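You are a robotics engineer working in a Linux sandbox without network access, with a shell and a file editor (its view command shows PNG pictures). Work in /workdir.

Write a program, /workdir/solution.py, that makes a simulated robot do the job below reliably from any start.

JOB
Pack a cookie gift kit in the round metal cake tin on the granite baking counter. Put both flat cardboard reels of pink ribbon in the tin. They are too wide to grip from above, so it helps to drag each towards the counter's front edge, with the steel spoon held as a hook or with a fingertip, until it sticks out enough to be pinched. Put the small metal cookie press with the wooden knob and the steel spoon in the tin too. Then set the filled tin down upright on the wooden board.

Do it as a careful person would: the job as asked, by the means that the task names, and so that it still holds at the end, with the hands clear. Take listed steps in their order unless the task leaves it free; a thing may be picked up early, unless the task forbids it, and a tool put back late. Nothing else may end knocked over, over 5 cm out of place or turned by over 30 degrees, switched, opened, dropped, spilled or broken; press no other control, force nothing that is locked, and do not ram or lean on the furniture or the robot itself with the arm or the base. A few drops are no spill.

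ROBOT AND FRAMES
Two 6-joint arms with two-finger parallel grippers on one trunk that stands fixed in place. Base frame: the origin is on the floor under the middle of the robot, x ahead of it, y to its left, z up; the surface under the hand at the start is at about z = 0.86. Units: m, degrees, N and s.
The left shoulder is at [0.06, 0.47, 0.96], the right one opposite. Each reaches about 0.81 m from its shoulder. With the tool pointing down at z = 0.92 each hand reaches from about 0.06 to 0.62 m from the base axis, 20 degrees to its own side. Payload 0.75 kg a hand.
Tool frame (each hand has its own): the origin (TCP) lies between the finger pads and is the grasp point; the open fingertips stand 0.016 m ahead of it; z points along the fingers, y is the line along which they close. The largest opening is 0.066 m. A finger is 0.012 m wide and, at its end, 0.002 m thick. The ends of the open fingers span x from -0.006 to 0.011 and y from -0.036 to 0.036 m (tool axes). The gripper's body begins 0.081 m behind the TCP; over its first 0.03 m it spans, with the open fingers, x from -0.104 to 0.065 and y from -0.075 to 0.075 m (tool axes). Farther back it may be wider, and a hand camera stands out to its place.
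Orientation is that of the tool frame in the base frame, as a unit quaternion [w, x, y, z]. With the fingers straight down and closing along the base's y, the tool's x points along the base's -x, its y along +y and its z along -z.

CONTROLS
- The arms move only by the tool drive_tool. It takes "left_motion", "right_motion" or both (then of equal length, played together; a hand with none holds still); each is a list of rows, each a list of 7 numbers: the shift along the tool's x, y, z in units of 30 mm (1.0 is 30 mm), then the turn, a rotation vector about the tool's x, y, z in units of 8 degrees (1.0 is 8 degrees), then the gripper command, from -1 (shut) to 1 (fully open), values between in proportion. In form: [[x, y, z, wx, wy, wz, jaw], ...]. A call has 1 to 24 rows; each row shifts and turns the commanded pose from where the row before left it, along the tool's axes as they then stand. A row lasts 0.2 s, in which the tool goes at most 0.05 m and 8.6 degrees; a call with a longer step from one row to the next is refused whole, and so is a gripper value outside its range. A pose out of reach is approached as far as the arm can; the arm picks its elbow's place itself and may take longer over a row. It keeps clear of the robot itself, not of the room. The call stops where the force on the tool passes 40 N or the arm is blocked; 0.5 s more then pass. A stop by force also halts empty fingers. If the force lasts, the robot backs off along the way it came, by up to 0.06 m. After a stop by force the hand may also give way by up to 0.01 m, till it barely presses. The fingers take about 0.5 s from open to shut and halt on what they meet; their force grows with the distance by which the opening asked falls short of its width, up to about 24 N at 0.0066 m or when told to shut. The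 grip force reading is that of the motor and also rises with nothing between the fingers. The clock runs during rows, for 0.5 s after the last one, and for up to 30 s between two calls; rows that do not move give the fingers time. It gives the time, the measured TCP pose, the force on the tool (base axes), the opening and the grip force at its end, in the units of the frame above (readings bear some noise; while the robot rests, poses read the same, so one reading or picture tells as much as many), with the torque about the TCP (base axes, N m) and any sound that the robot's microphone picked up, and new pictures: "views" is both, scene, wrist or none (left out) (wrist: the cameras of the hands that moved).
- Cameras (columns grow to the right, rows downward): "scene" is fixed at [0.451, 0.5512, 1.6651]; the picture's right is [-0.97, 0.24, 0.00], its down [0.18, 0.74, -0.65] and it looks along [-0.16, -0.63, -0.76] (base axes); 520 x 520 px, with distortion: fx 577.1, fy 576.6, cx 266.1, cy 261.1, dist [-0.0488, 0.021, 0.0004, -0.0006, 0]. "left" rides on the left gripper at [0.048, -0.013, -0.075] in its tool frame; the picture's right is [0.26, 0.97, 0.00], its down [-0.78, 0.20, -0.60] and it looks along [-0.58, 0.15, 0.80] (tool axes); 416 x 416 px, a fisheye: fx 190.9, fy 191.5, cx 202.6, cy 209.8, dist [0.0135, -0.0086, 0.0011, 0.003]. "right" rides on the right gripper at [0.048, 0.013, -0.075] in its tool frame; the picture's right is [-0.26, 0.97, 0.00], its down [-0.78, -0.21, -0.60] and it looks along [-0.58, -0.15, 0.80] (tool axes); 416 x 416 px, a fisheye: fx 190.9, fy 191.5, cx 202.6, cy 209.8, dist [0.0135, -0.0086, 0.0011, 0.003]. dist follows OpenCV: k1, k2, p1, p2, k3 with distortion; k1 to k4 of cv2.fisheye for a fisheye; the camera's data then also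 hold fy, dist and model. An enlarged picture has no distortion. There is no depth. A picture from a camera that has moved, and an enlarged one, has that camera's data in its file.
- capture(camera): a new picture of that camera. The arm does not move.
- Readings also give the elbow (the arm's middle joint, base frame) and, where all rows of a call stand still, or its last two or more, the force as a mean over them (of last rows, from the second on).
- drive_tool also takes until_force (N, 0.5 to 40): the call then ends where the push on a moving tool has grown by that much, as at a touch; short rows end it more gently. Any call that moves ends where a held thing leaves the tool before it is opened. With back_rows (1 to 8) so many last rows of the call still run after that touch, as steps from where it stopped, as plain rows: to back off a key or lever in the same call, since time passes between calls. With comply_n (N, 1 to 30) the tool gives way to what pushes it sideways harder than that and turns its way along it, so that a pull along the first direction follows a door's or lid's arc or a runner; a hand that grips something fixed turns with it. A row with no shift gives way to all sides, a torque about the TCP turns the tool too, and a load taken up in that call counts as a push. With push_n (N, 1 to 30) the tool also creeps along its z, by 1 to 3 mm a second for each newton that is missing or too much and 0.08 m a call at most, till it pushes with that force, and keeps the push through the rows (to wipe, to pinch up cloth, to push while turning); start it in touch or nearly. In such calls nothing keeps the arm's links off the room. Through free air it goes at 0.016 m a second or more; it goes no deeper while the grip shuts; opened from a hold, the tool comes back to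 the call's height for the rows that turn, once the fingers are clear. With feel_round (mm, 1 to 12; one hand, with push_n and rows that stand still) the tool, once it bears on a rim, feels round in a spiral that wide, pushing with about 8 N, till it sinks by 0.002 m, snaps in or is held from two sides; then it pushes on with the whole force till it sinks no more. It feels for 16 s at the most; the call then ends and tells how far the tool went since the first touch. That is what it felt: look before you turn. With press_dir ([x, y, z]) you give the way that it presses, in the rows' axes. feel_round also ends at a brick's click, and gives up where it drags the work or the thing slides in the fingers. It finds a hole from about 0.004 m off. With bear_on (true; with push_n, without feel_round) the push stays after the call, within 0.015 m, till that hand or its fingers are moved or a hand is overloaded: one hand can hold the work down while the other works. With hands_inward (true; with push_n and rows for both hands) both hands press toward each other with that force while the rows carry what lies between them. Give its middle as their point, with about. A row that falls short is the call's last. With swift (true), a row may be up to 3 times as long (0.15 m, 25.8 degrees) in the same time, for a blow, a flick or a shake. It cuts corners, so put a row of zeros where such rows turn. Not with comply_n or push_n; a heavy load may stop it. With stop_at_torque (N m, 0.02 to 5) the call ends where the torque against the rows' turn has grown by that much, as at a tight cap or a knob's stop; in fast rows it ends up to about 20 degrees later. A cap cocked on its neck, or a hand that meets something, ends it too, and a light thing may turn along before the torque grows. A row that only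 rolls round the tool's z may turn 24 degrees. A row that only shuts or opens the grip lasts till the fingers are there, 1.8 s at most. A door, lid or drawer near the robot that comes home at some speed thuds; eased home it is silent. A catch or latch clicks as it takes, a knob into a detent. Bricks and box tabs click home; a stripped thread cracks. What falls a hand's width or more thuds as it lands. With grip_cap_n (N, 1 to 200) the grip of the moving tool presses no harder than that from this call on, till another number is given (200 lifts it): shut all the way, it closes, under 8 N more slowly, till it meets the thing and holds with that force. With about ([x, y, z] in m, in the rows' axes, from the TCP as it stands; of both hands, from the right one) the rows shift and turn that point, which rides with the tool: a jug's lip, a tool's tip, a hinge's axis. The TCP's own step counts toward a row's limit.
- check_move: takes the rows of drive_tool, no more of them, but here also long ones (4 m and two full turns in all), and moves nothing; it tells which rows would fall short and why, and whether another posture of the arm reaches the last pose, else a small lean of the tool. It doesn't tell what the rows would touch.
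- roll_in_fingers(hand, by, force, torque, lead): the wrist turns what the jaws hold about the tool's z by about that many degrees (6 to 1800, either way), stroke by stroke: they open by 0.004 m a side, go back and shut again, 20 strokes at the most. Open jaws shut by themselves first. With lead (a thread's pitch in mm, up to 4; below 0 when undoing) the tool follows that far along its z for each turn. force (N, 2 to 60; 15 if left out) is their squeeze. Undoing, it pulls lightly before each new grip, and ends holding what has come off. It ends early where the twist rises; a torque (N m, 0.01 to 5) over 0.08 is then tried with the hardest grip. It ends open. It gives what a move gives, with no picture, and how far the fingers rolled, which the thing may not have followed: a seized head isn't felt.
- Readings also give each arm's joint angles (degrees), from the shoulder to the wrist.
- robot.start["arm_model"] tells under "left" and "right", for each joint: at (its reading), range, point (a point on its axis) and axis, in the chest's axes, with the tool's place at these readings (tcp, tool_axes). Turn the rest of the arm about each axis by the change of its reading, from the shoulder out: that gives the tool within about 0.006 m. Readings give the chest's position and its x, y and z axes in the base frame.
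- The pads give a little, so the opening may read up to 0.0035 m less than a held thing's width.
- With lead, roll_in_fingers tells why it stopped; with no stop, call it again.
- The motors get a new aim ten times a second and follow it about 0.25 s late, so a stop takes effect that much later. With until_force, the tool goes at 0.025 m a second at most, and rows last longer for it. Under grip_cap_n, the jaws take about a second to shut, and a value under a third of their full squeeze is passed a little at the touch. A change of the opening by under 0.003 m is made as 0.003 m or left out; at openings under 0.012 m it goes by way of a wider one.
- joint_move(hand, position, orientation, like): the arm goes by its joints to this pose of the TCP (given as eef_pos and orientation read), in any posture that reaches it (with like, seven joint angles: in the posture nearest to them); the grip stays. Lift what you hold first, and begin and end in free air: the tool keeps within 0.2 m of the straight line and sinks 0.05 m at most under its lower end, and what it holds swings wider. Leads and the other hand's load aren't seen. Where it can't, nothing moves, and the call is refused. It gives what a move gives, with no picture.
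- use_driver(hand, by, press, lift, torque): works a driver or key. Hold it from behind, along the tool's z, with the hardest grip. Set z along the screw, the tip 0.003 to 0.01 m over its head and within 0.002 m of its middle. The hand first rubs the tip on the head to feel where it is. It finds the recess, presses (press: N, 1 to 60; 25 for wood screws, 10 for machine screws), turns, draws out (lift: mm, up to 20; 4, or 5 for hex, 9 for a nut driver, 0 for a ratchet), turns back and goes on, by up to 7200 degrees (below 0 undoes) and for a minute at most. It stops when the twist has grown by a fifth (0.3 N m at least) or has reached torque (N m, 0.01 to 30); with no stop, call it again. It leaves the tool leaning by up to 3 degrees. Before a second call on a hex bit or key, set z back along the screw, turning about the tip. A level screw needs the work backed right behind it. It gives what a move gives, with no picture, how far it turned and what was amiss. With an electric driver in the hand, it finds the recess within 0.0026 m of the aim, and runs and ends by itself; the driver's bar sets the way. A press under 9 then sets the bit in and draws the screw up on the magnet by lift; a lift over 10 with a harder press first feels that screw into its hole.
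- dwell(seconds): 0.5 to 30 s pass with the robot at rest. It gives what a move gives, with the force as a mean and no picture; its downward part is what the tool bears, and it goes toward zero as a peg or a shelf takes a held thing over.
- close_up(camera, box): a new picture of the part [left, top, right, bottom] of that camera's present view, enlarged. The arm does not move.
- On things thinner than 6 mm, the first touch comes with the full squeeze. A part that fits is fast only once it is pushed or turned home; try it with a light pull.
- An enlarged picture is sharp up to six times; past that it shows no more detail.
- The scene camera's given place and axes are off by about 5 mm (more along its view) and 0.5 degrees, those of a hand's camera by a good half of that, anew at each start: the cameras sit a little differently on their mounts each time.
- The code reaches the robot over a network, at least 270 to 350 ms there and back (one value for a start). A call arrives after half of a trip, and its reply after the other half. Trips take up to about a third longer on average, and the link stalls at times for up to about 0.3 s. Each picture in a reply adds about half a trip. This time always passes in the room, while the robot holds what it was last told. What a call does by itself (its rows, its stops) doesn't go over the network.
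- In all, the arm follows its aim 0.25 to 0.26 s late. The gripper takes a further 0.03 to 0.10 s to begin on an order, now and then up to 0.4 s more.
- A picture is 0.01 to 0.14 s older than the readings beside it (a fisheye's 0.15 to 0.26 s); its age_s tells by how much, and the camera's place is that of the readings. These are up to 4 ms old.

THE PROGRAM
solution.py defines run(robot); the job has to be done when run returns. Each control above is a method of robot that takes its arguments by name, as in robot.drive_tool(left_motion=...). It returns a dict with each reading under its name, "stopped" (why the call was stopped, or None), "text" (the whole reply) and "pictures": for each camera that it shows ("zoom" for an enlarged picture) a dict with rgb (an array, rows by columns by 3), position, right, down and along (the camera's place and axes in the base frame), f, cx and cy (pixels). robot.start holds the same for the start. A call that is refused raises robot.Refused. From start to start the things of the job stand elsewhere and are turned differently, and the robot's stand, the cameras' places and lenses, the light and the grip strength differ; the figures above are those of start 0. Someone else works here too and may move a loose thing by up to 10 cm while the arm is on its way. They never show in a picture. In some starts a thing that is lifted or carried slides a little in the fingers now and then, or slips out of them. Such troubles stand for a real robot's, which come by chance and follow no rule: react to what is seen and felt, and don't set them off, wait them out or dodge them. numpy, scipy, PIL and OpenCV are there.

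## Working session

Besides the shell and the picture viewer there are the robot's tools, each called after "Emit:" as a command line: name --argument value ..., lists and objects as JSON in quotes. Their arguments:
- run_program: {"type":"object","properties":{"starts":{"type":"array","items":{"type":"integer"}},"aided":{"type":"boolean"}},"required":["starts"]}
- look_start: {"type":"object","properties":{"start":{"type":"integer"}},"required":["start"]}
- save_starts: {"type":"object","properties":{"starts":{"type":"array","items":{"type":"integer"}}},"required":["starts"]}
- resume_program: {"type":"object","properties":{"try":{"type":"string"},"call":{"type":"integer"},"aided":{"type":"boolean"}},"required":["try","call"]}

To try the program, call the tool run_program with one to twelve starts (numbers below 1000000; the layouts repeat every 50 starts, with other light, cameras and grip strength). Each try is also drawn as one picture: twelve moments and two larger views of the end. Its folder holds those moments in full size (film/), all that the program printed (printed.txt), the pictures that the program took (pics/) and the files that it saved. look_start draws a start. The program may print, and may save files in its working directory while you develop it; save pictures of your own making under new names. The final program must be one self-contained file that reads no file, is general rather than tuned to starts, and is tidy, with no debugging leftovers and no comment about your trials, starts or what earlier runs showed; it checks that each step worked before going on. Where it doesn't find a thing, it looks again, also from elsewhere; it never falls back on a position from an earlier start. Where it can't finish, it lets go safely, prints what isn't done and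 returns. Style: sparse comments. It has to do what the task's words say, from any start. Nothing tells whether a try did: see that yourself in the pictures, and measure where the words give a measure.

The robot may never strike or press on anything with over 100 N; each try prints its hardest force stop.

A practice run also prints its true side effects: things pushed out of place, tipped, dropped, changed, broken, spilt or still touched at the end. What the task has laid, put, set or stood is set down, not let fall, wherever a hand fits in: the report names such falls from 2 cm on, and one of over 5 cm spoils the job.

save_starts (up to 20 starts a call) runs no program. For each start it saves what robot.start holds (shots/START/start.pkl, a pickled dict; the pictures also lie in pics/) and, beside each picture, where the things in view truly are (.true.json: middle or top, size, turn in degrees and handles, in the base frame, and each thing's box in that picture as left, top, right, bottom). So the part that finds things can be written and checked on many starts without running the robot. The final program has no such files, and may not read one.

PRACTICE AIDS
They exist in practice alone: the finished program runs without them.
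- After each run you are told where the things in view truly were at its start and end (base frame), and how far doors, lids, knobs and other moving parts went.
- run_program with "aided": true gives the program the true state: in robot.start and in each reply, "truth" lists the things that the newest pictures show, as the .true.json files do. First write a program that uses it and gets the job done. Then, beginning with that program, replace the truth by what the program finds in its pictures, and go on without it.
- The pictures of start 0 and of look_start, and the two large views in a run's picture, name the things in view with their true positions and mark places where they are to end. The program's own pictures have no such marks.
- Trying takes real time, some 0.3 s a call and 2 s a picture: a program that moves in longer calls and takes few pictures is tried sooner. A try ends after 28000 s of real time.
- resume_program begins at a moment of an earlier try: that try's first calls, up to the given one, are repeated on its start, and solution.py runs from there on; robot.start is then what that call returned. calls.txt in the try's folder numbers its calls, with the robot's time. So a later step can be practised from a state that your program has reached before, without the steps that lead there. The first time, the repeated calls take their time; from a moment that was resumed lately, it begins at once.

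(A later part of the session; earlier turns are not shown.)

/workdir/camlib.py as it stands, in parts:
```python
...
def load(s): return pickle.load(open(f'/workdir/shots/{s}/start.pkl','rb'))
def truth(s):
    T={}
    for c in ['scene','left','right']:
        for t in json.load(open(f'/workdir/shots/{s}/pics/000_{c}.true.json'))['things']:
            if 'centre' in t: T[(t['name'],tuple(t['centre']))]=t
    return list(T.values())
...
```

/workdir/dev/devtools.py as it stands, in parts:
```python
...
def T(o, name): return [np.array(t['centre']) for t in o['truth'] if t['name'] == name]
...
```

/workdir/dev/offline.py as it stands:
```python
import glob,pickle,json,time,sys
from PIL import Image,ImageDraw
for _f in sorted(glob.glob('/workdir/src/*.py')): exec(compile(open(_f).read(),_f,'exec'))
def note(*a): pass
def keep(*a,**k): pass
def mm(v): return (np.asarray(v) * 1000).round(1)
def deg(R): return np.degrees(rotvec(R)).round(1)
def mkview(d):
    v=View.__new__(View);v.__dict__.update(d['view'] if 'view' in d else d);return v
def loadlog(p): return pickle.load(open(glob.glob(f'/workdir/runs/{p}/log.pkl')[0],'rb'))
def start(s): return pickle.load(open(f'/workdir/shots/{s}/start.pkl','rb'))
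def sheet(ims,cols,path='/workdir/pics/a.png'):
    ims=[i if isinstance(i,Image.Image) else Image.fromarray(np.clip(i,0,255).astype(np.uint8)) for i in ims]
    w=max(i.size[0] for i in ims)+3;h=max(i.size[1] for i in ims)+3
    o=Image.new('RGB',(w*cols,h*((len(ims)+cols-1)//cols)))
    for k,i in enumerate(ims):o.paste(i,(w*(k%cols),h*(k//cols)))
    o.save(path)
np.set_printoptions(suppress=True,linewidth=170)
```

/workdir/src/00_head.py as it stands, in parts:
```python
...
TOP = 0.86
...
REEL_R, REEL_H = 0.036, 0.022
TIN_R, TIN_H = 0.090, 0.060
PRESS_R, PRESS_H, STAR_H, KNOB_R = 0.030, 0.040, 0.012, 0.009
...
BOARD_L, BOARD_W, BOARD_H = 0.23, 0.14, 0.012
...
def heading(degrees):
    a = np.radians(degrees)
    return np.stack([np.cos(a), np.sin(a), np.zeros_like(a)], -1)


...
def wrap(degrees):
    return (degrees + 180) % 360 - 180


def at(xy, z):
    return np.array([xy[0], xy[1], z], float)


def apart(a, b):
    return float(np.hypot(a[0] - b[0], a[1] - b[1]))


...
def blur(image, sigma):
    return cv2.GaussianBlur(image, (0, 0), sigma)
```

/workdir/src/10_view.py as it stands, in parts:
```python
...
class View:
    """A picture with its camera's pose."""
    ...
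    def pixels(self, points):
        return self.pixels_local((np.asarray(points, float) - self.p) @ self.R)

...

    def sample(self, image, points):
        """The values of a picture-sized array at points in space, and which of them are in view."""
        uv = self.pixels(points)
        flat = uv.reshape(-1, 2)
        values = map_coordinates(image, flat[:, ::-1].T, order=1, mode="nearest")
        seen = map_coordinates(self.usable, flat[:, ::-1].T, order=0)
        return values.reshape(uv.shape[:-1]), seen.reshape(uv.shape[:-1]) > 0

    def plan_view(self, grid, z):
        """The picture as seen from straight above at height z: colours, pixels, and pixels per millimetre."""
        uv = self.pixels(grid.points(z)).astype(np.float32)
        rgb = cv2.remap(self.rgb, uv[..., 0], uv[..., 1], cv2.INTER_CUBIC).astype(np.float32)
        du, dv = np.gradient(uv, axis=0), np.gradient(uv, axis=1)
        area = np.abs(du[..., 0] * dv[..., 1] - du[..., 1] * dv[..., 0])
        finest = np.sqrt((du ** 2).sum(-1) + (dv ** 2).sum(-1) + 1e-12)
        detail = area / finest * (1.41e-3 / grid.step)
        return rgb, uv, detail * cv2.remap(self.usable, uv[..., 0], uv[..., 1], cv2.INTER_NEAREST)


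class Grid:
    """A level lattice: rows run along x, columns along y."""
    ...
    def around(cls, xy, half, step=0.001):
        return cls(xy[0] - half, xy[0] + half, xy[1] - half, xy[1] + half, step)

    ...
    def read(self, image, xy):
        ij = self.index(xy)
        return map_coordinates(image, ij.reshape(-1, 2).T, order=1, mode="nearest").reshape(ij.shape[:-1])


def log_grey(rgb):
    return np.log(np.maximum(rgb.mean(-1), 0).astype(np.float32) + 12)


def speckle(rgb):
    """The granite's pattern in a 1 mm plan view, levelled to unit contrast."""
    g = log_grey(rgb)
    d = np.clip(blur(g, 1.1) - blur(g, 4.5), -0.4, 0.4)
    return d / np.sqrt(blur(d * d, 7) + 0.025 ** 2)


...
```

View /workdir/start0/pics/000_scene.png

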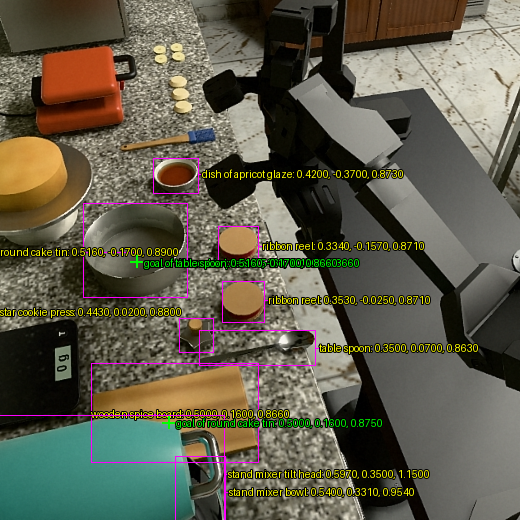

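```bash
cd /workdir && cat > /tmp/v1.py <<'E'
exec(open('/workdir/dev/offline.py').read())
ims=[]
for s in (1,13,16):
    L=loadlog(f'006_start{s}')
    looks=[d for d in L if d['tag']=='look']
    for k in (0,1,2,5):
        ims.append(mkview(looks[k]).rgb)
sheet(ims,4)
E
python3 /tmp/v1.py
```

```text
(no output)
```

View /workdir/pics/a.png

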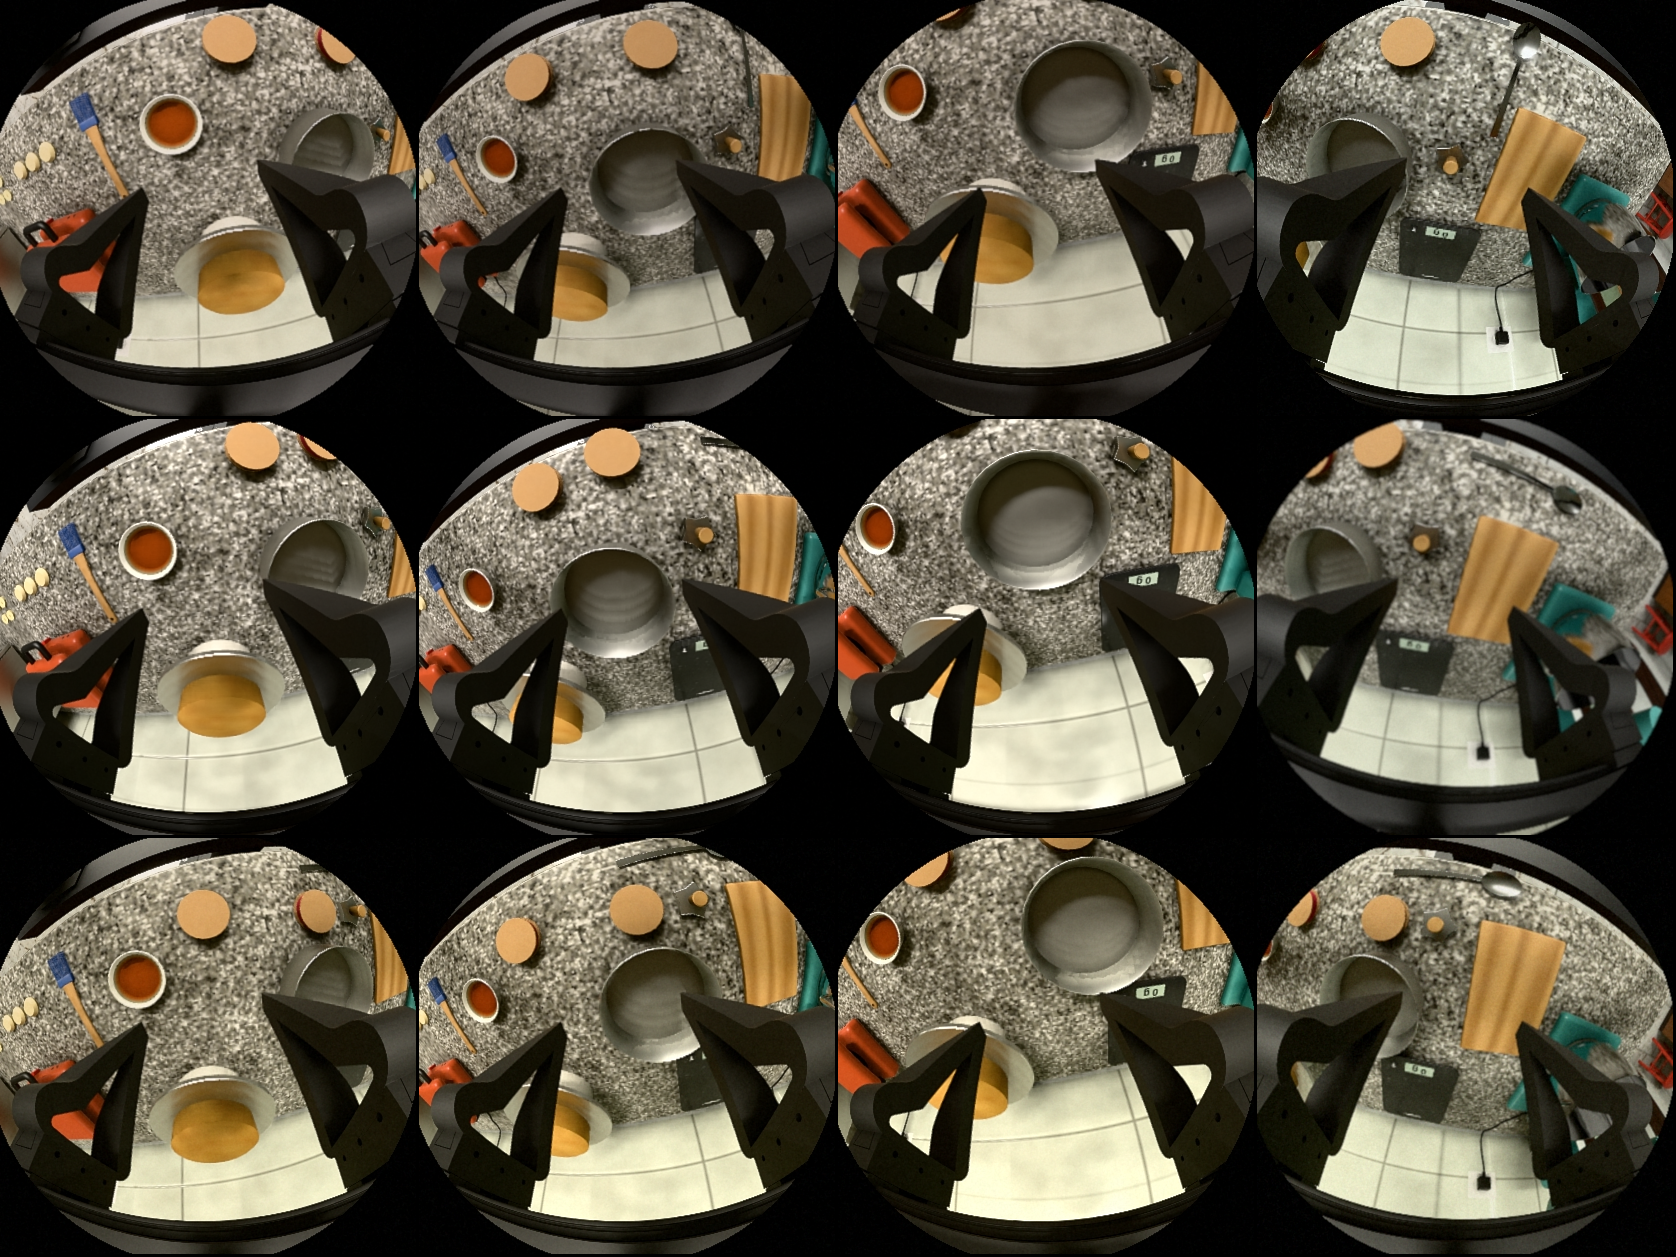

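```bash
cd /workdir && cat > /tmp/v2.py <<'E'
exec(open('/workdir/dev/offline.py').read())
import camlib
def balance(v):
    g=Grid(0.29,0.62,-0.45,0.2,0.004)
    rgb,_,det=v.plan_view(g,TOP)
    px=rgb[det>0]; px=px[(px.mean(1)>50)&(px.max(1)<245)]
    if len(px)<100: return np.ones(3)
    return 1/np.median(px/px.mean(1,keepdims=True),0)
S={}
for s in range(40):
    st=start(s); tr=camlib.truth(s)
    for cam in ('scene','left','right'):
        v=View(st['pictures'][cam]); b=balance(v)
        S.setdefault('bal',[]).append(b)
        names=json.load(open(f'shots/{s}/pics/000_{cam}.true.json'))['things']
        for t in names:
            if 'foot_top_z' not in t: continue
            n=t['name']
            if n not in('ribbon reel','wooden spice board','dish of apricot glaze','plain layer gateau'): continue
            X=at(t['centre'],t['foot_top_z'][1]-(0.008 if 'glaze' in n else 0))
            uv=v.pixels(X).astype(int)
            if not (5<uv[0]<v.size-5 and 5<uv[1]<v.size-5 and v.usable[uv[1],uv[0]]): continue
            c=np.median(v.rgb[uv[1]-2:uv[1]+3,uv[0]-2:uv[0]+3].reshape(-1,3),0)*b+8
            w=(c[0]-c[2])/(c[0]+c[2]); r=(c[0]-c[1])/(c[0]+c[1])
            if w>0.15: S.setdefault((n,cam=='scene'),[]).append((w,r,r/w,c[0]))
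for k,v in S.items():
    print(k,len(v)); print(np.percentile(v,[0,5,50,95,100],axis=0).T.round(2))
E
PYTHONPATH=/workdir python3 /tmp/v2.py
```

```text
Traceback (most recent call last):
  File "/tmp/v2.py", line 1, in <module>
    exec(open('/workdir/dev/offline.py').read())
    ~~~~^^^^^^^^^^^^^^^^^^^^^^^^^^^^^^^^^^^^^^^^
  File "<string>", line 3, in <module>
  File "/workdir/src/00_head.py", line 4, in <module>
    import cv2
ModuleNotFoundError: No module named 'cv2'
```

```bash
cd /workdir && echo $PYTHONPATH; sed -i '1i import sys;sys.path.append("/workdir")' dev/offline.py; python3 /tmp/v2.py
```

```text
bal 120
[[0.85 0.87 0.94 1.   1.07]
 [0.94 0.96 0.97 0.98 1.01]
 [0.99 1.04 1.11 1.2  1.25]]
('ribbon reel', True) 76
[[  0.15   0.18   0.23   0.27   0.7 ]
 [  0.04   0.09   0.1    0.11   0.19]
 [  0.24   0.3    0.45   0.49   0.62]
 [ 20.7   37.08 210.61 246.69 257.73]]
('wooden spice board', True) 36
[[  0.15   0.21   0.34   0.46   0.5 ]
 [  0.04   0.07   0.12   0.15   0.16]
 [  0.17   0.29   0.35   0.38   0.39]
 [ 30.94 122.95 175.01 212.68 250.46]]
('dish of apricot glaze', True) 33
[[  0.22   0.53   0.83   0.87   0.9 ]
 [  0.05   0.24   0.4    0.43   0.44]
 [  0.21   0.35   0.47   0.54   0.57]
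 [ 24.43  53.52 129.91 173.81 188.14]]
('ribbon reel', False) 147
[[  0.15   0.18   0.23   0.25   0.34]
 [  0.04   0.07   0.1    0.11   0.3 ]
 [  0.19   0.41   0.45   0.5    0.89]
 [ 40.53 178.05 218.22 243.74 252.45]]
('wooden spice board', False) 64
[[  0.2    0.27   0.34   0.42   0.43]
 [  0.02   0.1    0.12   0.14   0.15]
 [  0.08   0.31   0.35   0.38   0.41]
 [ 28.12 137.   187.61 232.42 246.08]]
('dish of apricot glaze', False) 40
[[  0.15   0.23   0.83   0.88   0.89]
 [ -0.01   0.01   0.39   0.42   0.44]
 [ -0.05   0.04   0.46   0.63   0.71]
 [ 21.58  27.19 120.37 159.6  175.65]]
('plain layer gateau', False) 33
[[  0.28   0.28   0.39   0.45   0.47]
 [ -0.04  -0.01   0.12   0.14   0.14]
 [ -0.13  -0.04   0.31   0.37   0.39]
 [ 18.97  22.17 209.89 238.79 244.78]]
('plain layer gateau', True) 15
[[  0.35   0.35   0.41   0.46   0.49]
 [  0.09   0.11   0.13   0.17   0.23]
 [  0.25   0.27   0.32   0.39   0.51]
 [ 98.82 148.84 213.58 240.03 256.3 ]]
```

```bash
cd /workdir && cat > /tmp/v3.py <<'E'
exec(open('/workdir/dev/offline.py').read())
ims=[];ims2=[]
for s in (1,7,13,16,19,26):
    L=loadlog(f'006_start{s}')
    tr={t['name']:t for t in L[0]['truth']}
    looks=[d for d in L if d['tag']=='look']
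    g=Grid.around(tr['table spoon']['centre'],0.13)
    v=mkview(looks[7]); rgb,_,det=v.plan_view(g,TOP+0.004); ims.append((rgb*(det>0)[...,None])[::-1,::-1])
    g=Grid.around(tr['round cake tin']['centre'],0.13)
    v=mkview(looks[3]); rgb,_,det=v.plan_view(g,TOP+0.06); ims2.append((rgb*(det>0)[...,None])[::-1,::-1])
    g=Grid.around(tr['star cookie press']['centre'],0.065,0.0005)
    v=mkview(looks[8]); rgb,_,det=v.plan_view(g,TOP+0.04); ims2.append((rgb*(det>0)[...,None])[::-1,::-1])
sheet(ims+ims2[::2]+ims2[1::2],6)
E
python3 /tmp/v3.py
```

```text
(no output)
```

View /workdir/pics/a.png

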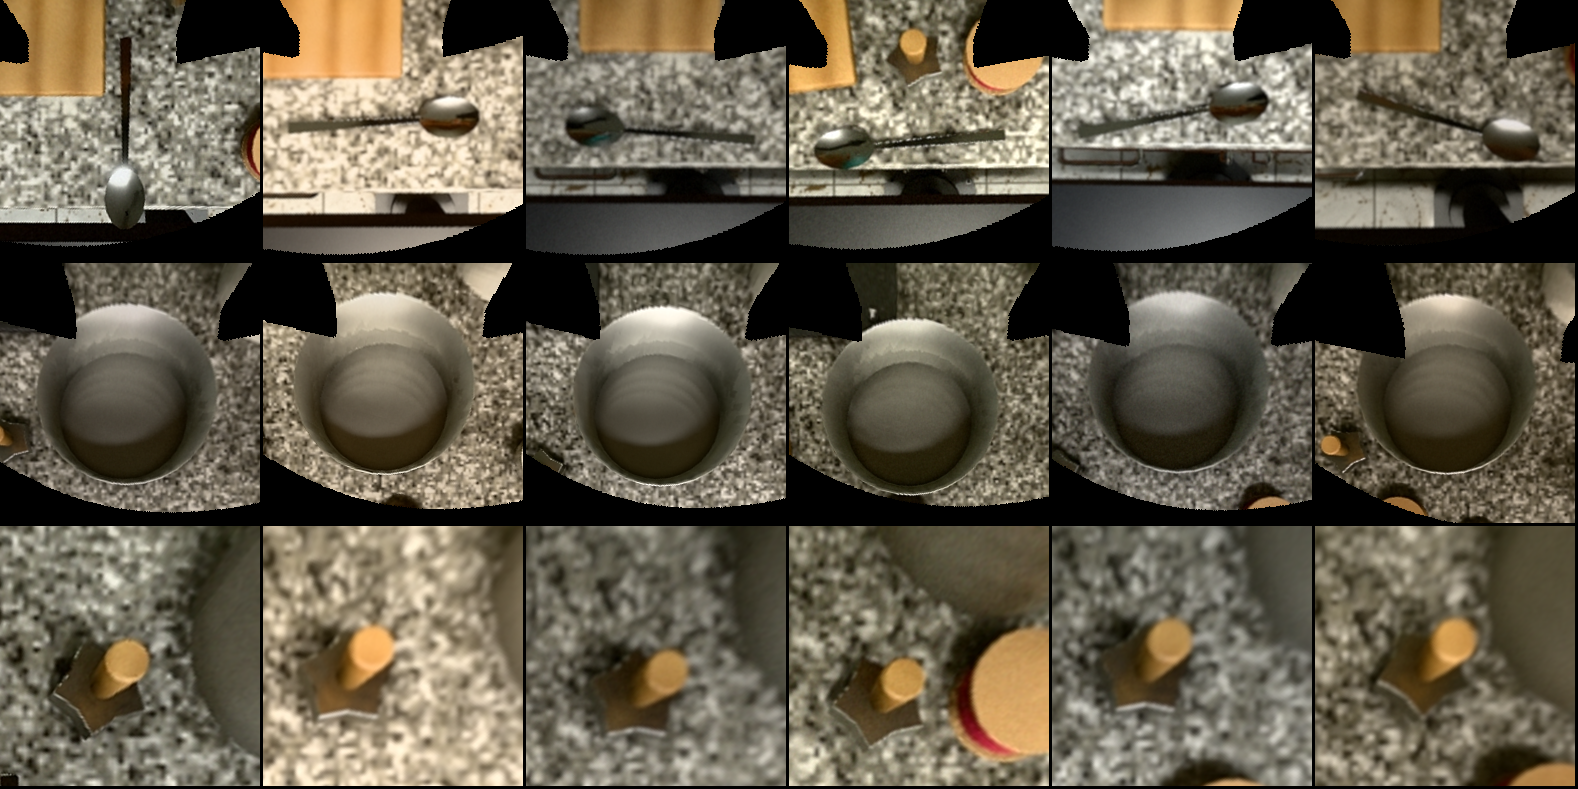

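```bash
cd /workdir && sed -i 's/^PRESS_R, PRESS_H, STAR_H, KNOB_R = .*/PRESS_R, PRESS_H, STAR_H, KNOB_R = 0.030, 0.040, 0.012, 0.011/' src/00_head.py && python3 - <<'E'
p='/workdir/src/10_view.py'
s=open(p).read()
s=s.replace('''    def sample(self, image, points):
        """The values of a picture-sized array at points in space, and which of them are in view."""
        uv = self.pixels(points)
        flat = uv.reshape(-1, 2)
        values = map_coordinates(image, flat[:, ::-1].T, order=1, mode="nearest")
        seen = map_coordinates(self.usable, flat[:, ::-1].T, order=0)
        return values.reshape(uv.shape[:-1]), seen.reshape(uv.shape[:-1]) > 0
''','''    def colours(self, points):
        """The colours at a 2D array of points in space, their pixels, and which of them are in view."""
        uv = self.pixels(points).astype(np.float32)
        rgb = cv2.remap(self.rgb, uv[..., 0], uv[..., 1], cv2.INTER_CUBIC) * self.balance
        return rgb, uv, cv2.remap(self.usable, uv[..., 0], uv[..., 1], cv2.INTER_NEAREST) > 0
''')
s=s.replace('''        uv = self.pixels(grid.points(z)).astype(np.float32)
        rgb = cv2.remap(self.rgb, uv[..., 0], uv[..., 1], cv2.INTER_CUBIC).astype(np.float32)
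        du,''','''        rgb, uv, seen = self.colours(grid.points(z))
        du,''')
s=s.replace('''        detail = area / finest * (1.41e-3 / grid.step)
        return rgb, uv, detail * cv2.remap(self.usable, uv[..., 0], uv[..., 1], cv2.INTER_NEAREST)
''','''        return rgb, uv, area / finest * (1.41e-3 / grid.step) * seen

    def adapt(self):
        """Scale the colours so that the granite is a middle grey."""
        rgb, _, detail = self.plan_view(Grid(0.20, 0.70, -0.55, 0.35, 0.002), TOP)
        grain = grain_of(rgb, 0.7) * cv2.erode((detail > 0.2).astype(np.uint8), np.ones((9, 9)))
        if (grain > 0).sum() > 500:
            stone = rgb[grain > np.percentile(grain[grain > 0], 60)]
            tint = np.median((stone + 8) / (stone + 8).mean(1, keepdims=True), 0)
            self.balance = (self.balance * 120 / (tint * np.median(stone.mean(1)) + 1)).astype(np.float32)
''')
s=s.replace('''def speckle(rgb):''','''def grain_of(rgb, sigma):
    g = log_grey(rgb)
    return blur(np.minimum(np.abs(blur(g, sigma) - blur(g, 2.5 * sigma)), 0.12), 2 * sigma)


def speckle(rgb):''')
open(p,'w').write(s)
E
cat > src/15_find.py <<'E'


# ---------------------------------------------------------------- finding things

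class Thing:
    """Where a thing was seen. `sure` grows with the quality of the sighting."""

    def __init__(self, xy, sure=1.0, yaw=0.0):
        self.xy, self.sure, self.yaw = np.array(xy[:2], float), float(sure), float(yaw)


def work_area(step):
    return Grid(0.14, 0.70, -0.48, 0.36, step)


def hues(rgb):
    """Warmth (red over blue) and redness (red over green)."""
    r, g, b = np.moveaxis(np.maximum(rgb, 0) + 8, -1, 0)
    return (r - b) / (r + b), (r - g) / (r + g)


def ring_mean(image, inner, outer, step):
    n = int(outer / step) + 1
    r = np.hypot(*np.mgrid[-n:n + 1, -n:n + 1]) * step
    kernel = ((r >= inner) & (r <= outer)).astype(np.float32)
    return cv2.filter2D(image.astype(np.float32), -1, kernel / kernel.sum(), borderType=cv2.BORDER_CONSTANT)


def peaks(score, grid, least, spacing):
    score, found = score.copy(), []
    while score.max() > least and len(found) < 5:
        i, j = np.unravel_index(score.argmax(), score.shape)
        found.append(Thing(grid.place([i, j]), score[i, j]))
        cv2.circle(score, (int(j), int(i)), int(spacing / grid.step), 0, -1)
    return found


def sharpness(view, point):
    """Up to 1 for a thing seen from close by and from above."""
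    d = view.p - point
    return float(np.clip(view.f[0] * d[2] / (d @ d) * 1e-3, 0, 1.2) / 1.2)


OFFSETS = np.arange(-16, 16.1, 0.5) * 1e-3
AROUND = heading(np.arange(0, 360, 1.0))


def ring_colours(view, xy, radius, z):
    """Colours round a level circle: one row for each degree, one column for each radial offset."""
    rgb, _, seen = view.colours(at(xy, z) + AROUND[:, None] * np.maximum(radius + OFFSETS, 0)[:, None])
    return rgb, seen[:, 20:45].all(1)


def ring_shift(inside, use, slack):
    """The shift of a circle that lays it where `inside` falls most steeply outward, and that fall."""
    smooth = cv2.GaussianBlur(inside.astype(np.float32), (0, 0), 2.0, sigmaY=1.0)
    fall = (np.roll(smooth, 3, 1) - np.roll(smooth, -3, 1))[::3][use[::3]]
    shifts = np.array(list(itertools.product(OFFSETS[18:-18], OFFSETS[18:-18], [-slack, 0, slack])))
    r = shifts[:, :2] @ AROUND[::3][use[::3], :2].T + shifts[:, 2:]
    score = fall[np.arange(len(fall)), np.rint((r - OFFSETS[0]) / 0.0005).astype(int)].mean(1)
    best = score > score.max() - 0.03 * abs(score.max()) - 1e-6
    return shifts[best, :2].mean(0), score.max()


def fit_tan_disc(view, thing, radius, z, far_side_only=False):
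    for _ in range(2):
        rgb, use = ring_colours(view, thing.xy, radius, z)
        if far_side_only:
            use &= AROUND @ (view.p - at(thing.xy, z)) < 0.15 * (view.p[2] - z)
        if use.mean() < 0.35:
            return None
        yellow = rgb[..., 1] - rgb[..., 2]
        shift, fall = ring_shift(np.clip(yellow / max(np.median(yellow[use, 16:26]), 10), 0, 1), use, 0.0007)
        thing = Thing(thing.xy + shift)
    thing.sure = fall * np.sqrt(use.mean()) * sharpness(view, at(thing.xy, z))
    return thing if fall > 0.2 else None


def find_reels(view, z=TOP + REEL_H):
    grid = work_area(0.002)
    rgb, _, detail = view.plan_view(grid, z)
    warmth, redness = hues(blur(rgb, 0.8))
    seen = detail > 0.15
    card = seen & (warmth > 0.12) & (warmth < 0.42) & (redness > 0.3 * warmth) & (redness < 0.75 * warmth)
    score = ring_mean(card * 1.0 - (seen & ~card), 0, REEL_R - 0.003, grid.step)
    score -= 1.5 * ring_mean(card, REEL_R + 0.004, REEL_R + 0.012, grid.step)
    reels = [fit_tan_disc(view, reel, REEL_R, z) for reel in peaks(score, grid, 0.33, 0.06)]
    return [reel for reel in reels if reel]


def find_press(view, z=TOP + PRESS_H):
    grid = work_area(0.0015)
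    rgb, _, detail = view.plan_view(grid, z)
    warmth, redness = hues(blur(rgb, 0.8))
    wood = (detail > 0.25) & (warmth > 0.2) & (warmth < 0.62) & (redness < 0.55 * warmth) & (rgb[..., 0] > 80)
    score = ring_mean(wood, 0, KNOB_R - 0.002, grid.step) - 1.5 * ring_mean(wood, KNOB_R + 0.003, 0.026, grid.step)
    score -= ring_mean(detail < 0.25, 0, 0.02, grid.step)
    knobs = [fit_tan_disc(view, knob, KNOB_R, z, True) for knob in peaks(score, grid, 0.5, 0.04)]
    return [knob for knob in knobs if knob]


def find_tin(view, base=TOP):
    grid = work_area(0.002)
    z = base + TIN_H
    rgb, _, detail = view.plan_view(grid, z)
    seen = cv2.erode((detail > 0.2).astype(np.uint8), np.ones((5, 5))) > 0
    if seen.sum() < 1000:
        return []
    grain = grain_of(rgb, 0.6)
    rough = np.clip(grain / np.percentile(grain[seen], 70), 0, 1)
    coloured = np.abs(hues(blur(rgb, 1.5))[0]) > 0.17
    steel = np.where(coloured | (blur(rgb, 3).mean(-1) < 22), -0.3, 1 - 2 * rough) * seen
    score = ring_mean(steel, 0.06, TIN_R - 0.003, grid.step) - ring_mean(steel, TIN_R + 0.004, TIN_R + 0.02, grid.step)
    tins = []
    for tin in peaks(score, grid, 0.35, 0.12)[:2]:
        for _ in range(3):
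            outward = (AROUND @ (view.p - at(tin.xy, z)) > TIN_R)[:, None]
            (rim, rim_seen), (foot, foot_seen) = (ring_colours(view, tin.xy, TIN_R, h) for h in (z, base))
            use = np.where(outward[:, 0], foot_seen, rim_seen)
            if use.mean() < 0.4:
                break
            grains = []
            for colours in (foot, rim):
                g = log_grey(colours)
                g = np.abs(2 * g - np.roll(g, 2, 0) - np.roll(g, -2, 0))
                grains.append(g / (np.percentile(g[use, 40:], 70) + 1e-3))
            shift, fall = ring_shift(-np.minimum(np.where(outward, *grains), 1), use, 0.001)
            tin = Thing(tin.xy + shift, fall * use.mean() * sharpness(view, at(tin.xy, z)))
        else:
            if fall > 0.08:
                tins.append(tin)
    return tins


def turned_copies(image, grid, yaws):
    """For each yaw, the image turned so that its columns follow that heading, and a map from there to places."""
    n = int(np.hypot(*image.shape[:2]))
    for yaw in yaws:
        c, s = heading(yaw)[:2]
        M = np.array([[s, c, 0], [c, -s, 0]])
        M[:, 2] = np.array(image.shape[1::-1]) / 2 - M[:, :2] @ [n / 2, n / 2]
        yield yaw, cv2.warpAffine(image, M, (n, n), flags=cv2.INTER_LINEAR | cv2.WARP_INVERSE_MAP), \
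            lambda ij, M=M: grid.place((M @ [ij[1], ij[0], 1])[::-1])


def box_mean(image, length, width, step):
    return cv2.blur(image, (int(length / step) | 1, int(width / step) | 1), borderType=cv2.BORDER_CONSTANT)


def find_board(view):
    z = TOP + BOARD_H
    best = None
    for step in (0.005, 0.002):
        grid = Grid.around(best.xy, 0.16, step) if best else Grid(0.2, 0.75, -0.25, 0.45, step)
        rgb, _, detail = view.plan_view(grid, z)
        warmth, redness = hues(blur(rgb, 0.7))
        wood = (warmth > 0.17) & (warmth < 0.62) & (redness < 0.5 * warmth)
        evidence = (np.where(wood, 1, -1) * (detail > 0.12)).astype(np.float32)
        yaws = best.yaw + np.arange(-5, 5.1, 1) if best else np.arange(-90, 90, 6)
        best = Thing((0, 0), 0)
        for yaw, image, place in turned_copies(evidence, grid, yaws):
            score = 2.33 * box_mean(image, BOARD_L, BOARD_W, step)
            score -= 1.33 * box_mean(image, BOARD_L + 0.027, BOARD_W + 0.027, step)
            if score.max() > best.sure:
                best = Thing(place(np.argwhere(score > score.max() - 1e-3).mean(0)), score.max(), yaw)
        if best.sure < 0.75:
            return []
    return [best]


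def find_spoon(view, edge):
    """The handle is a narrow strip without the granite's grain along it, the bowl a smooth patch at one end."""
    best = None
    for step in (0.002, 0.001):
        grid = Grid.around(best.xy, 0.125, step) if best else Grid(0.16, 0.62, -0.36, 0.36, step)
        rgb, _, detail = view.plan_view(grid, TOP + 0.004)
        seen = cv2.erode((detail > 0.3).astype(np.uint8), np.ones((5, 5))) > 0
        points = grid.points(TOP)
        seen &= points[..., 0] > edge(points[..., 1]) + 0.004
        if seen.sum() < 1000:
            return []
        g = blur(log_grey(rgb), 0.0009 / step)
        g -= blur(g, 0.006 / step) * seen * 0
        fine = np.abs(g - blur(g, 0.002 / step))
        scale = np.percentile(np.abs(np.diff(g, axis=0))[seen[1:]], 55)
        layers = np.dstack([g / scale, np.minimum(fine / np.percentile(fine[seen], 55), 1), seen]).astype(np.float32)
        yaws = best.yaw + np.arange(-3, 3.1, 0.75) if best else np.arange(0, 180, 2.5)
        best = Thing((0, 0), 0)
        n = lambda length: int(round(length / step))
        for yaw, image, place in turned_copies(layers, grid, yaws):
            inside = image[..., 2] > 0.99
            rough = np.where(inside, np.minimum(np.abs(np.gradient(image[..., 0], axis=1)), 1), 0.55).astype(np.float32)
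            line = box_mean(rough, 0.12, 0.003, step)
            left, right = np.roll(line, n(0.010), 0), np.roll(line, -n(0.010), 0)
            handle = np.minimum(np.minimum(left, right), 0.75) - line
            patch = np.where(inside, image[..., 1], 0.55).astype(np.float32)
            bowl = 1.9 * box_mean(patch, 0.075, 0.056, step) - 0.9 * box_mean(patch, 0.05, 0.034, step)
            bowl -= box_mean(patch, 0.046, 0.028, step)
            end = box_mean(rough, 0.016, 0.004, step)
            for way in (1, -1):
                score = handle + 0.35 * np.roll(bowl, -way * n(0.095), 1) + 0.08 * np.roll(end, way * n(0.074), 1)
                if score.max() > best.sure:
                    middle = place(np.unravel_index(score.argmax(), score.shape)) + way * 0.03 * heading(yaw)[:2]
                    best = Thing(middle, score.max(), wrap(yaw + 90 - 90 * way))
        if best.sure < 0.3:
            return []
    return [best]


def find_edge(view):
    """Points of the counter's front edge, from a camera that is over the counter."""
    grid = Grid(0.14, 0.40, view.p[1] - 0.18, view.p[1] + 0.18)
    rgb, _, detail = view.plan_view(grid, TOP)
    g = blur(log_grey(rgb), 0.7)
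    seen = detail > 0.3
    if seen.sum() < 5000:
        return []
    rough = np.abs(g - cv2.blur(g, (11, 1)))
    rough = np.minimum(rough / np.percentile(rough[seen], 60), 1)
    points = []
    for j in range(0, grid.shape[1] - 59, 30):
        profile, valid = rough[:, j:j + 60].mean(1), seen[:, j:j + 60].all(1)
        steps = [(profile[i:i + 8].mean() + profile[i:i + 30].mean() - profile[i - 8:i].mean() - profile[i - 20:i].mean(), i)
                 for i in range(20, grid.shape[0] - 30) if valid[i - 12:i + 20].all()]
        if steps and max(steps)[0] > 0.6:
            place = grid.place([max(steps)[1], j + 30])
            if place[0] < view.p[0] - 0.005:
                points.append(place)
    return points
E
cat > /tmp/t1.py <<'E'
exec(open('/workdir/dev/offline.py').read())
import sys
for s in (1,7,13,16,19,26):
    L=loadlog(f'006_start{s}')
    tr=L[0]['truth']
    T=lambda n:[t for t in tr if t['name']==n]
    looks=[mkview(d) for d in L if d['tag']=='look']
    ex=0.27 if T('wooden spice board')[0]['centre'][0]>0.475 else 0.22
    print('== start',s)
    out={}
    for k,v in enumerate(looks):
        v.adapt()
        for n,f in (('ribbon reel',find_reels),('star cookie press',find_press),('round cake tin',find_tin),('wooden spice board',find_board),('table spoon',lambda v:find_spoon(v,lambda y:ex+0.005))):
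            t0=time.time();r=f(v);out.setdefault(n+' t',[]).append(time.time()-t0)
            for th in r:
                t=min(T(n),key=lambda t:apart(t['centre'],th.xy))
                e=mm(th.xy-t['centre'][:2]).round(0).astype(int)
                out.setdefault(n,[]).append(f"{k}:{e[0]},{e[1]}({th.sure:.2f})"+(f"y{wrap(th.yaw-t['yaw']):.0f}" if n[0] in 'tw' else ''))
        P=find_edge(v)
        if P: out.setdefault('edge',[]).append(f"{k}:{np.median(mm(np.array(P)[:,0]-ex)):.0f}~{np.std(mm(np.array(P)[:,0])):.0f}n{len(P)}")
    for n,v in out.items():
        if not n.endswith(' t'): print(n[-5:],' '.join(v))
print({n:round(np.mean(v),2) for n,v in out.items() if n.endswith(' t')})
E
python3 /tmp/t1.py
```

```text
== start 1
 reel 0:-2,2(0.24) 1:-2,3(0.26) 1:-3,4(0.18) 4:-2,4(0.51) 4:-3,4(0.19) 4:80,198(0.06) 5:-2,4(0.23) 6:-3,4(0.15) 7:-3,4(0.22) 8:-3,6(0.05) 8:-2,5(0.13)
press 0:-113,-498(0.12) 0:-19,-494(0.07) 0:-66,-494(0.07) 1:-2,0(0.11) 1:-2,-472(0.04) 1:-112,-477(0.05) 2:-2,0(0.10) 2:7,-477(0.05) 3:-3,-1(0.19) 3:2,-466(0.05) 4:-120,-448(0.03) 5:-2,0(0.15) 7:-3,1(0.14) 7:-111,177(0.13) 8:-3,1(0.30) 8:-138,-84(0.06)
e tin 0:2,5(0.06) 1:1,3(0.11) 2:-2,3(0.17) 3:-2,2(0.23) 4:3,1(0.07) 5:2,0(0.06) 8:-18,55(0.03) 8:128,209(0.02)
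spoon 0:-15,-255(0.34)y67 1:-2,6(0.45)y-2 2:69,-374(0.34)y85 3:282,-334(0.38)y-91 4:167,-124(0.34)y24 5:33,4(0.34)y-2 6:109,-240(0.45)y-92 8:26,-122(0.37)y56
edge 0:2~28n6 1:77~34n4 4:2~1n4 5:88~0n1 6:-38~0n7 7:1~0n2
board 1:-3,-2(0.83)y-178 5:-2,1(1.27)y-180 6:-2,3(1.56)y-180 7:-4,3(1.33)y-180
== start 7
 reel 0:7,6(0.16) 1:8,8(0.20) 1:8,8(0.24) 4:8,8(0.23) 4:7,9(0.49) 7:9,12(0.13) 8:8,11(0.09) 8:8,11(0.19)
press 0:63,-484(0.07) 0:-96,-185(0.09) 0:-48,-490(0.11) 0:-3,-485(0.06) 1:4,9(0.14) 2:72,-468(0.05) 2:34,-467(0.04) 3:62,-462(0.05) 5:6,10(0.16) 5:144,87(0.08) 6:4,10(0.10) 8:4,10(0.24)
e tin 0:12,12(0.10) 1:9,8(0.13) 1:176,198(0.01) 2:9,8(0.24) 3:9,8(0.21) 4:14,5(0.05) 5:189,185(0.01) 5:13,4(0.04) 8:-33,58(0.02)
spoon 0:-60,-382(0.41)y177 2:258,-196(0.36)y2 3:180,-376(0.34)y109 4:6,14(0.45)y-176 5:-36,-88(0.37)y2 6:23,-217(0.39)y-138 7:64,149(0.34)y-1 8:280,-157(0.37)y42
edge 0:12~30n5 1:69~28n5 4:-30~4n7 5:11~30n7 6:-31~16n11 7:1~19n5
board 1:6,7(0.84)y-178 5:8,10(1.40)y-180 6:8,10(1.50)y-180 7:5,10(1.45)y-180 8:7,12(1.10)y-180
== start 13
 reel 0:-3,-7(0.16) 1:-4,-5(0.22) 1:-3,-6(0.25) 4:-4,-6(0.53) 4:-4,-6(0.29) 5:-4,-3(0.08) 8:-3,-3(0.07) 8:-4,-4(0.14)
press 0:-60,-501(0.10) 1:-7,-7(0.16) 1:50,-474(0.03) 1:-59,-478(0.04) 2:59,-477(0.04) 3:52,-473(0.05) 4:-73,-454(0.02) 5:-7,-6(0.15) 6:-9,-5(0.11) 6:214,325(0.03) 8:-8,-6(0.25)
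e tin 0:-1,-4(0.09) 1:-1,-8(0.11) 1:150,153(0.01) 2:-4,-6(0.22) 2:188,152(0.02) 3:-4,-7(0.24) 3:157,146(0.01) 4:0,-9(0.06) 5:-1,-12(0.05)
spoon 0:134,-308(0.41)y31 1:24,-163(0.32)y160 2:324,-486(0.41)y1 3:185,-377(0.33)y-113 4:-6,-139(0.41)y-174 5:123,-334(0.40)y176 7:159,111(0.37)y102 8:294,-204(0.33)y-122
edge 0:0~26n6 1:56~4n3 4:-28~0n5 5:1~27n3 6:-40~1n5 7:-41~1n6
board 1:-4,-10(0.92)y-180 5:-4,-7(1.41)y-180 6:-5,-8(1.50)y-180 7:-7,-7(1.50)y-180 8:-4,-7(1.16)y-180
== start 16
 reel 0:-11,9(0.25) 0:-12,7(0.14) 1:-12,8(0.28) 1:-11,11(0.15) 2:144,190(0.05) 4:-12,8(0.52) 4:-11,11(0.19) 5:-14,10(0.18) 6:-12,10(0.13) 7:-19,12(0.21) 7:-24,242(0.08) 8:-13,10(0.20)
press 0:3,-478(0.11) 0:79,-471(0.06) 1:-9,6(0.19) 1:111,-449(0.04) 1:4,-456(0.05) 1:55,-454(0.03) 2:120,-452(0.05) 4:-10,6(0.38) 5:-11,7(0.27) 6:-10,8(0.15) 7:-12,7(0.27) 8:-12,8(0.34)
e tin 0:-10,13(0.05) 1:-16,8(0.09) 2:-15,8(0.16) 2:152,-298(0.01) 3:-15,9(0.23) 4:-17,9(0.07) 5:-10,6(0.08) 7:-10,5(0.03) 7:71,75(0.02) 8:-5,4(0.03)
spoon 0:13,-212(0.35)y-158 1:51,-148(0.37)y-28 2:326,-11(0.30)y170 3:329,-281(0.33)y-5 4:63,-23(0.36)y-163 5:132,-52(0.43)y124 6:264,300(0.36)y-104 7:104,91(0.37)y-68 8:-13,9(0.43)y2
edge 0:-5~0n3 1:-4~0n1 5:-12~0n1 6:-51~0n4 7:-50~14n8
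board 1:-16,1(0.96)y-179 5:-17,6(1.34)y-179 6:-18,8(1.49)y-179 7:-20,4(0.91)y-180 8:-18,8(1.05)y-180
== start 19
 reel 0:8,4(0.27) 0:12,5(0.11) 1:11,6(0.27) 1:9,5(0.13) 2:9,5(0.13) 4:10,6(0.48) 4:9,6(0.11) 4:88,212(0.06) 5:10,7(0.11) 6:10,7(0.08) 7:11,7(0.17) 8:10,6(0.29)
press 0:8,4(0.09) 1:9,5(0.17) 2:9,5(0.20) 4:7,5(0.19) 5:9,5(0.16) 6:8,6(0.09) 6:228,309(0.04) 8:7,6(0.25)
e tin 0:15,7(0.09) 1:13,2(0.08) 2:10,3(0.17) 3:10,3(0.19) 4:13,-1(0.03) 5:136,153(0.01) 8:12,-2(0.02)
spoon 0:162,-299(0.45)y-166 1:169,-262(0.39)y149 4:59,-254(0.41)y161 5:37,-118(0.48)y-10 6:13,10(0.58)y-1 7:-12,129(0.44)y-178 8:61,-252(0.40)y172
board 1:13,3(0.94)y-180 2:14,0(0.85)y-180 5:12,5(1.55)y-180 6:12,7(1.25)y-180 7:10,5(1.53)y-180 8:12,5(1.15)y-180
edge 1:108~2n2 4:11~16n5 5:43~39n4 6:-24~14n7 7:-27~2n9
== start 26
 reel 0:10,-3(0.13) 0:9,-4(0.08) 1:9,-2(0.26) 1:8,-4(0.22) 2:8,-6(0.15) 2:9,-3(0.19) 4:8,-3(0.43) 4:9,-2(0.30) 5:8,-1(0.20) 5:8,-2(0.12) 6:8,-2(0.09) 6:10,1(0.07) 7:8,-2(0.14) 8:10,1(0.09) 8:8,-1(0.21)
press 0:-83,-483(0.10) 1:-83,-462(0.05) 1:-34,-463(0.04) 2:9,-7(0.11) 2:-75,-467(0.07) 2:34,-464(0.05) 2:-24,-466(0.05) 3:8,-7(0.17) 3:37,-451(0.05) 3:-15,-454(0.04) 5:8,-5(0.12) 7:85,189(0.04) 8:7,-5(0.23)
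spoon 0:81,-396(0.40)y47 1:127,-205(0.44)y-132 2:82,-398(0.40)y46 4:78,-94(0.33)y28 5:8,-4(0.54)y1 6:91,-227(0.41)y-142 7:219,35(0.30)y-65 8:142,-176(0.31)y-87
edge 0:14~1n5 1:7~2n3 2:99~0n1 4:13~0n1 5:8~4n2 6:-78~0n6
e tin 1:12,0(0.09) 2:13,2(0.11) 3:8,-2(0.16) 4:12,-4(0.08) 5:1,10(0.02)
board 5:6,-5(1.11)y-180 6:5,-2(1.55)y-180 7:5,-3(1.11)y-180
{'ribbon reel t': np.float64(0.04), 'star cookie press t': np.float64(0.06), 'round cake tin t': np.float64(0.05), 'wooden spice board t': np.float64(0.01), 'table spoon t': np.float64(0.32)}
```

```bash
cd /workdir && cat > /tmp/v4.py <<'E'
exec(open('/workdir/dev/offline.py').read())
rows=[[],[],[],[]]
for s in (1,7,13,16,19,26):
    L=loadlog(f'006_start{s}')
    tr={t['name']:t for t in L[0]['truth']}
    looks=[d for d in L if d['tag']=='look']
    t=tr['table spoon']
    g=Grid.around(t['centre'],0.13)
    v=mkview(looks[7]); v.adapt(); rgb,_,det=v.plan_view(g,TOP+0.004)
    _,im,_=next(turned_copies(rgb,g,[t['yaw']])); im=im[183-55:183+55,55:-55]
    grey=blur(np.sqrt(np.maximum(im.mean(-1),1)),0.8)
    d=np.abs(np.roll(grey,2,1)-np.roll(grey,-2,1)); sc=np.percentile(d[25:85],60)
    r=np.minimum(d/sc,1)
    fine=np.abs(blur(grey,0.5)-blur(grey,2.0)); fine=np.minimum(fine/np.percentile(fine[25:85],60),1)
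    rows[0].append(im); rows[1].append(np.dstack([r*255]*3)); rows[2].append(np.dstack([cv2.blur(r,(61,3))*255]*3));rows[3].append(np.dstack([blur(fine,1.5)*255]*3))
sheet(sum(rows,[]),6)
E
python3 /tmp/v4.py
```

```text
(no output)
```

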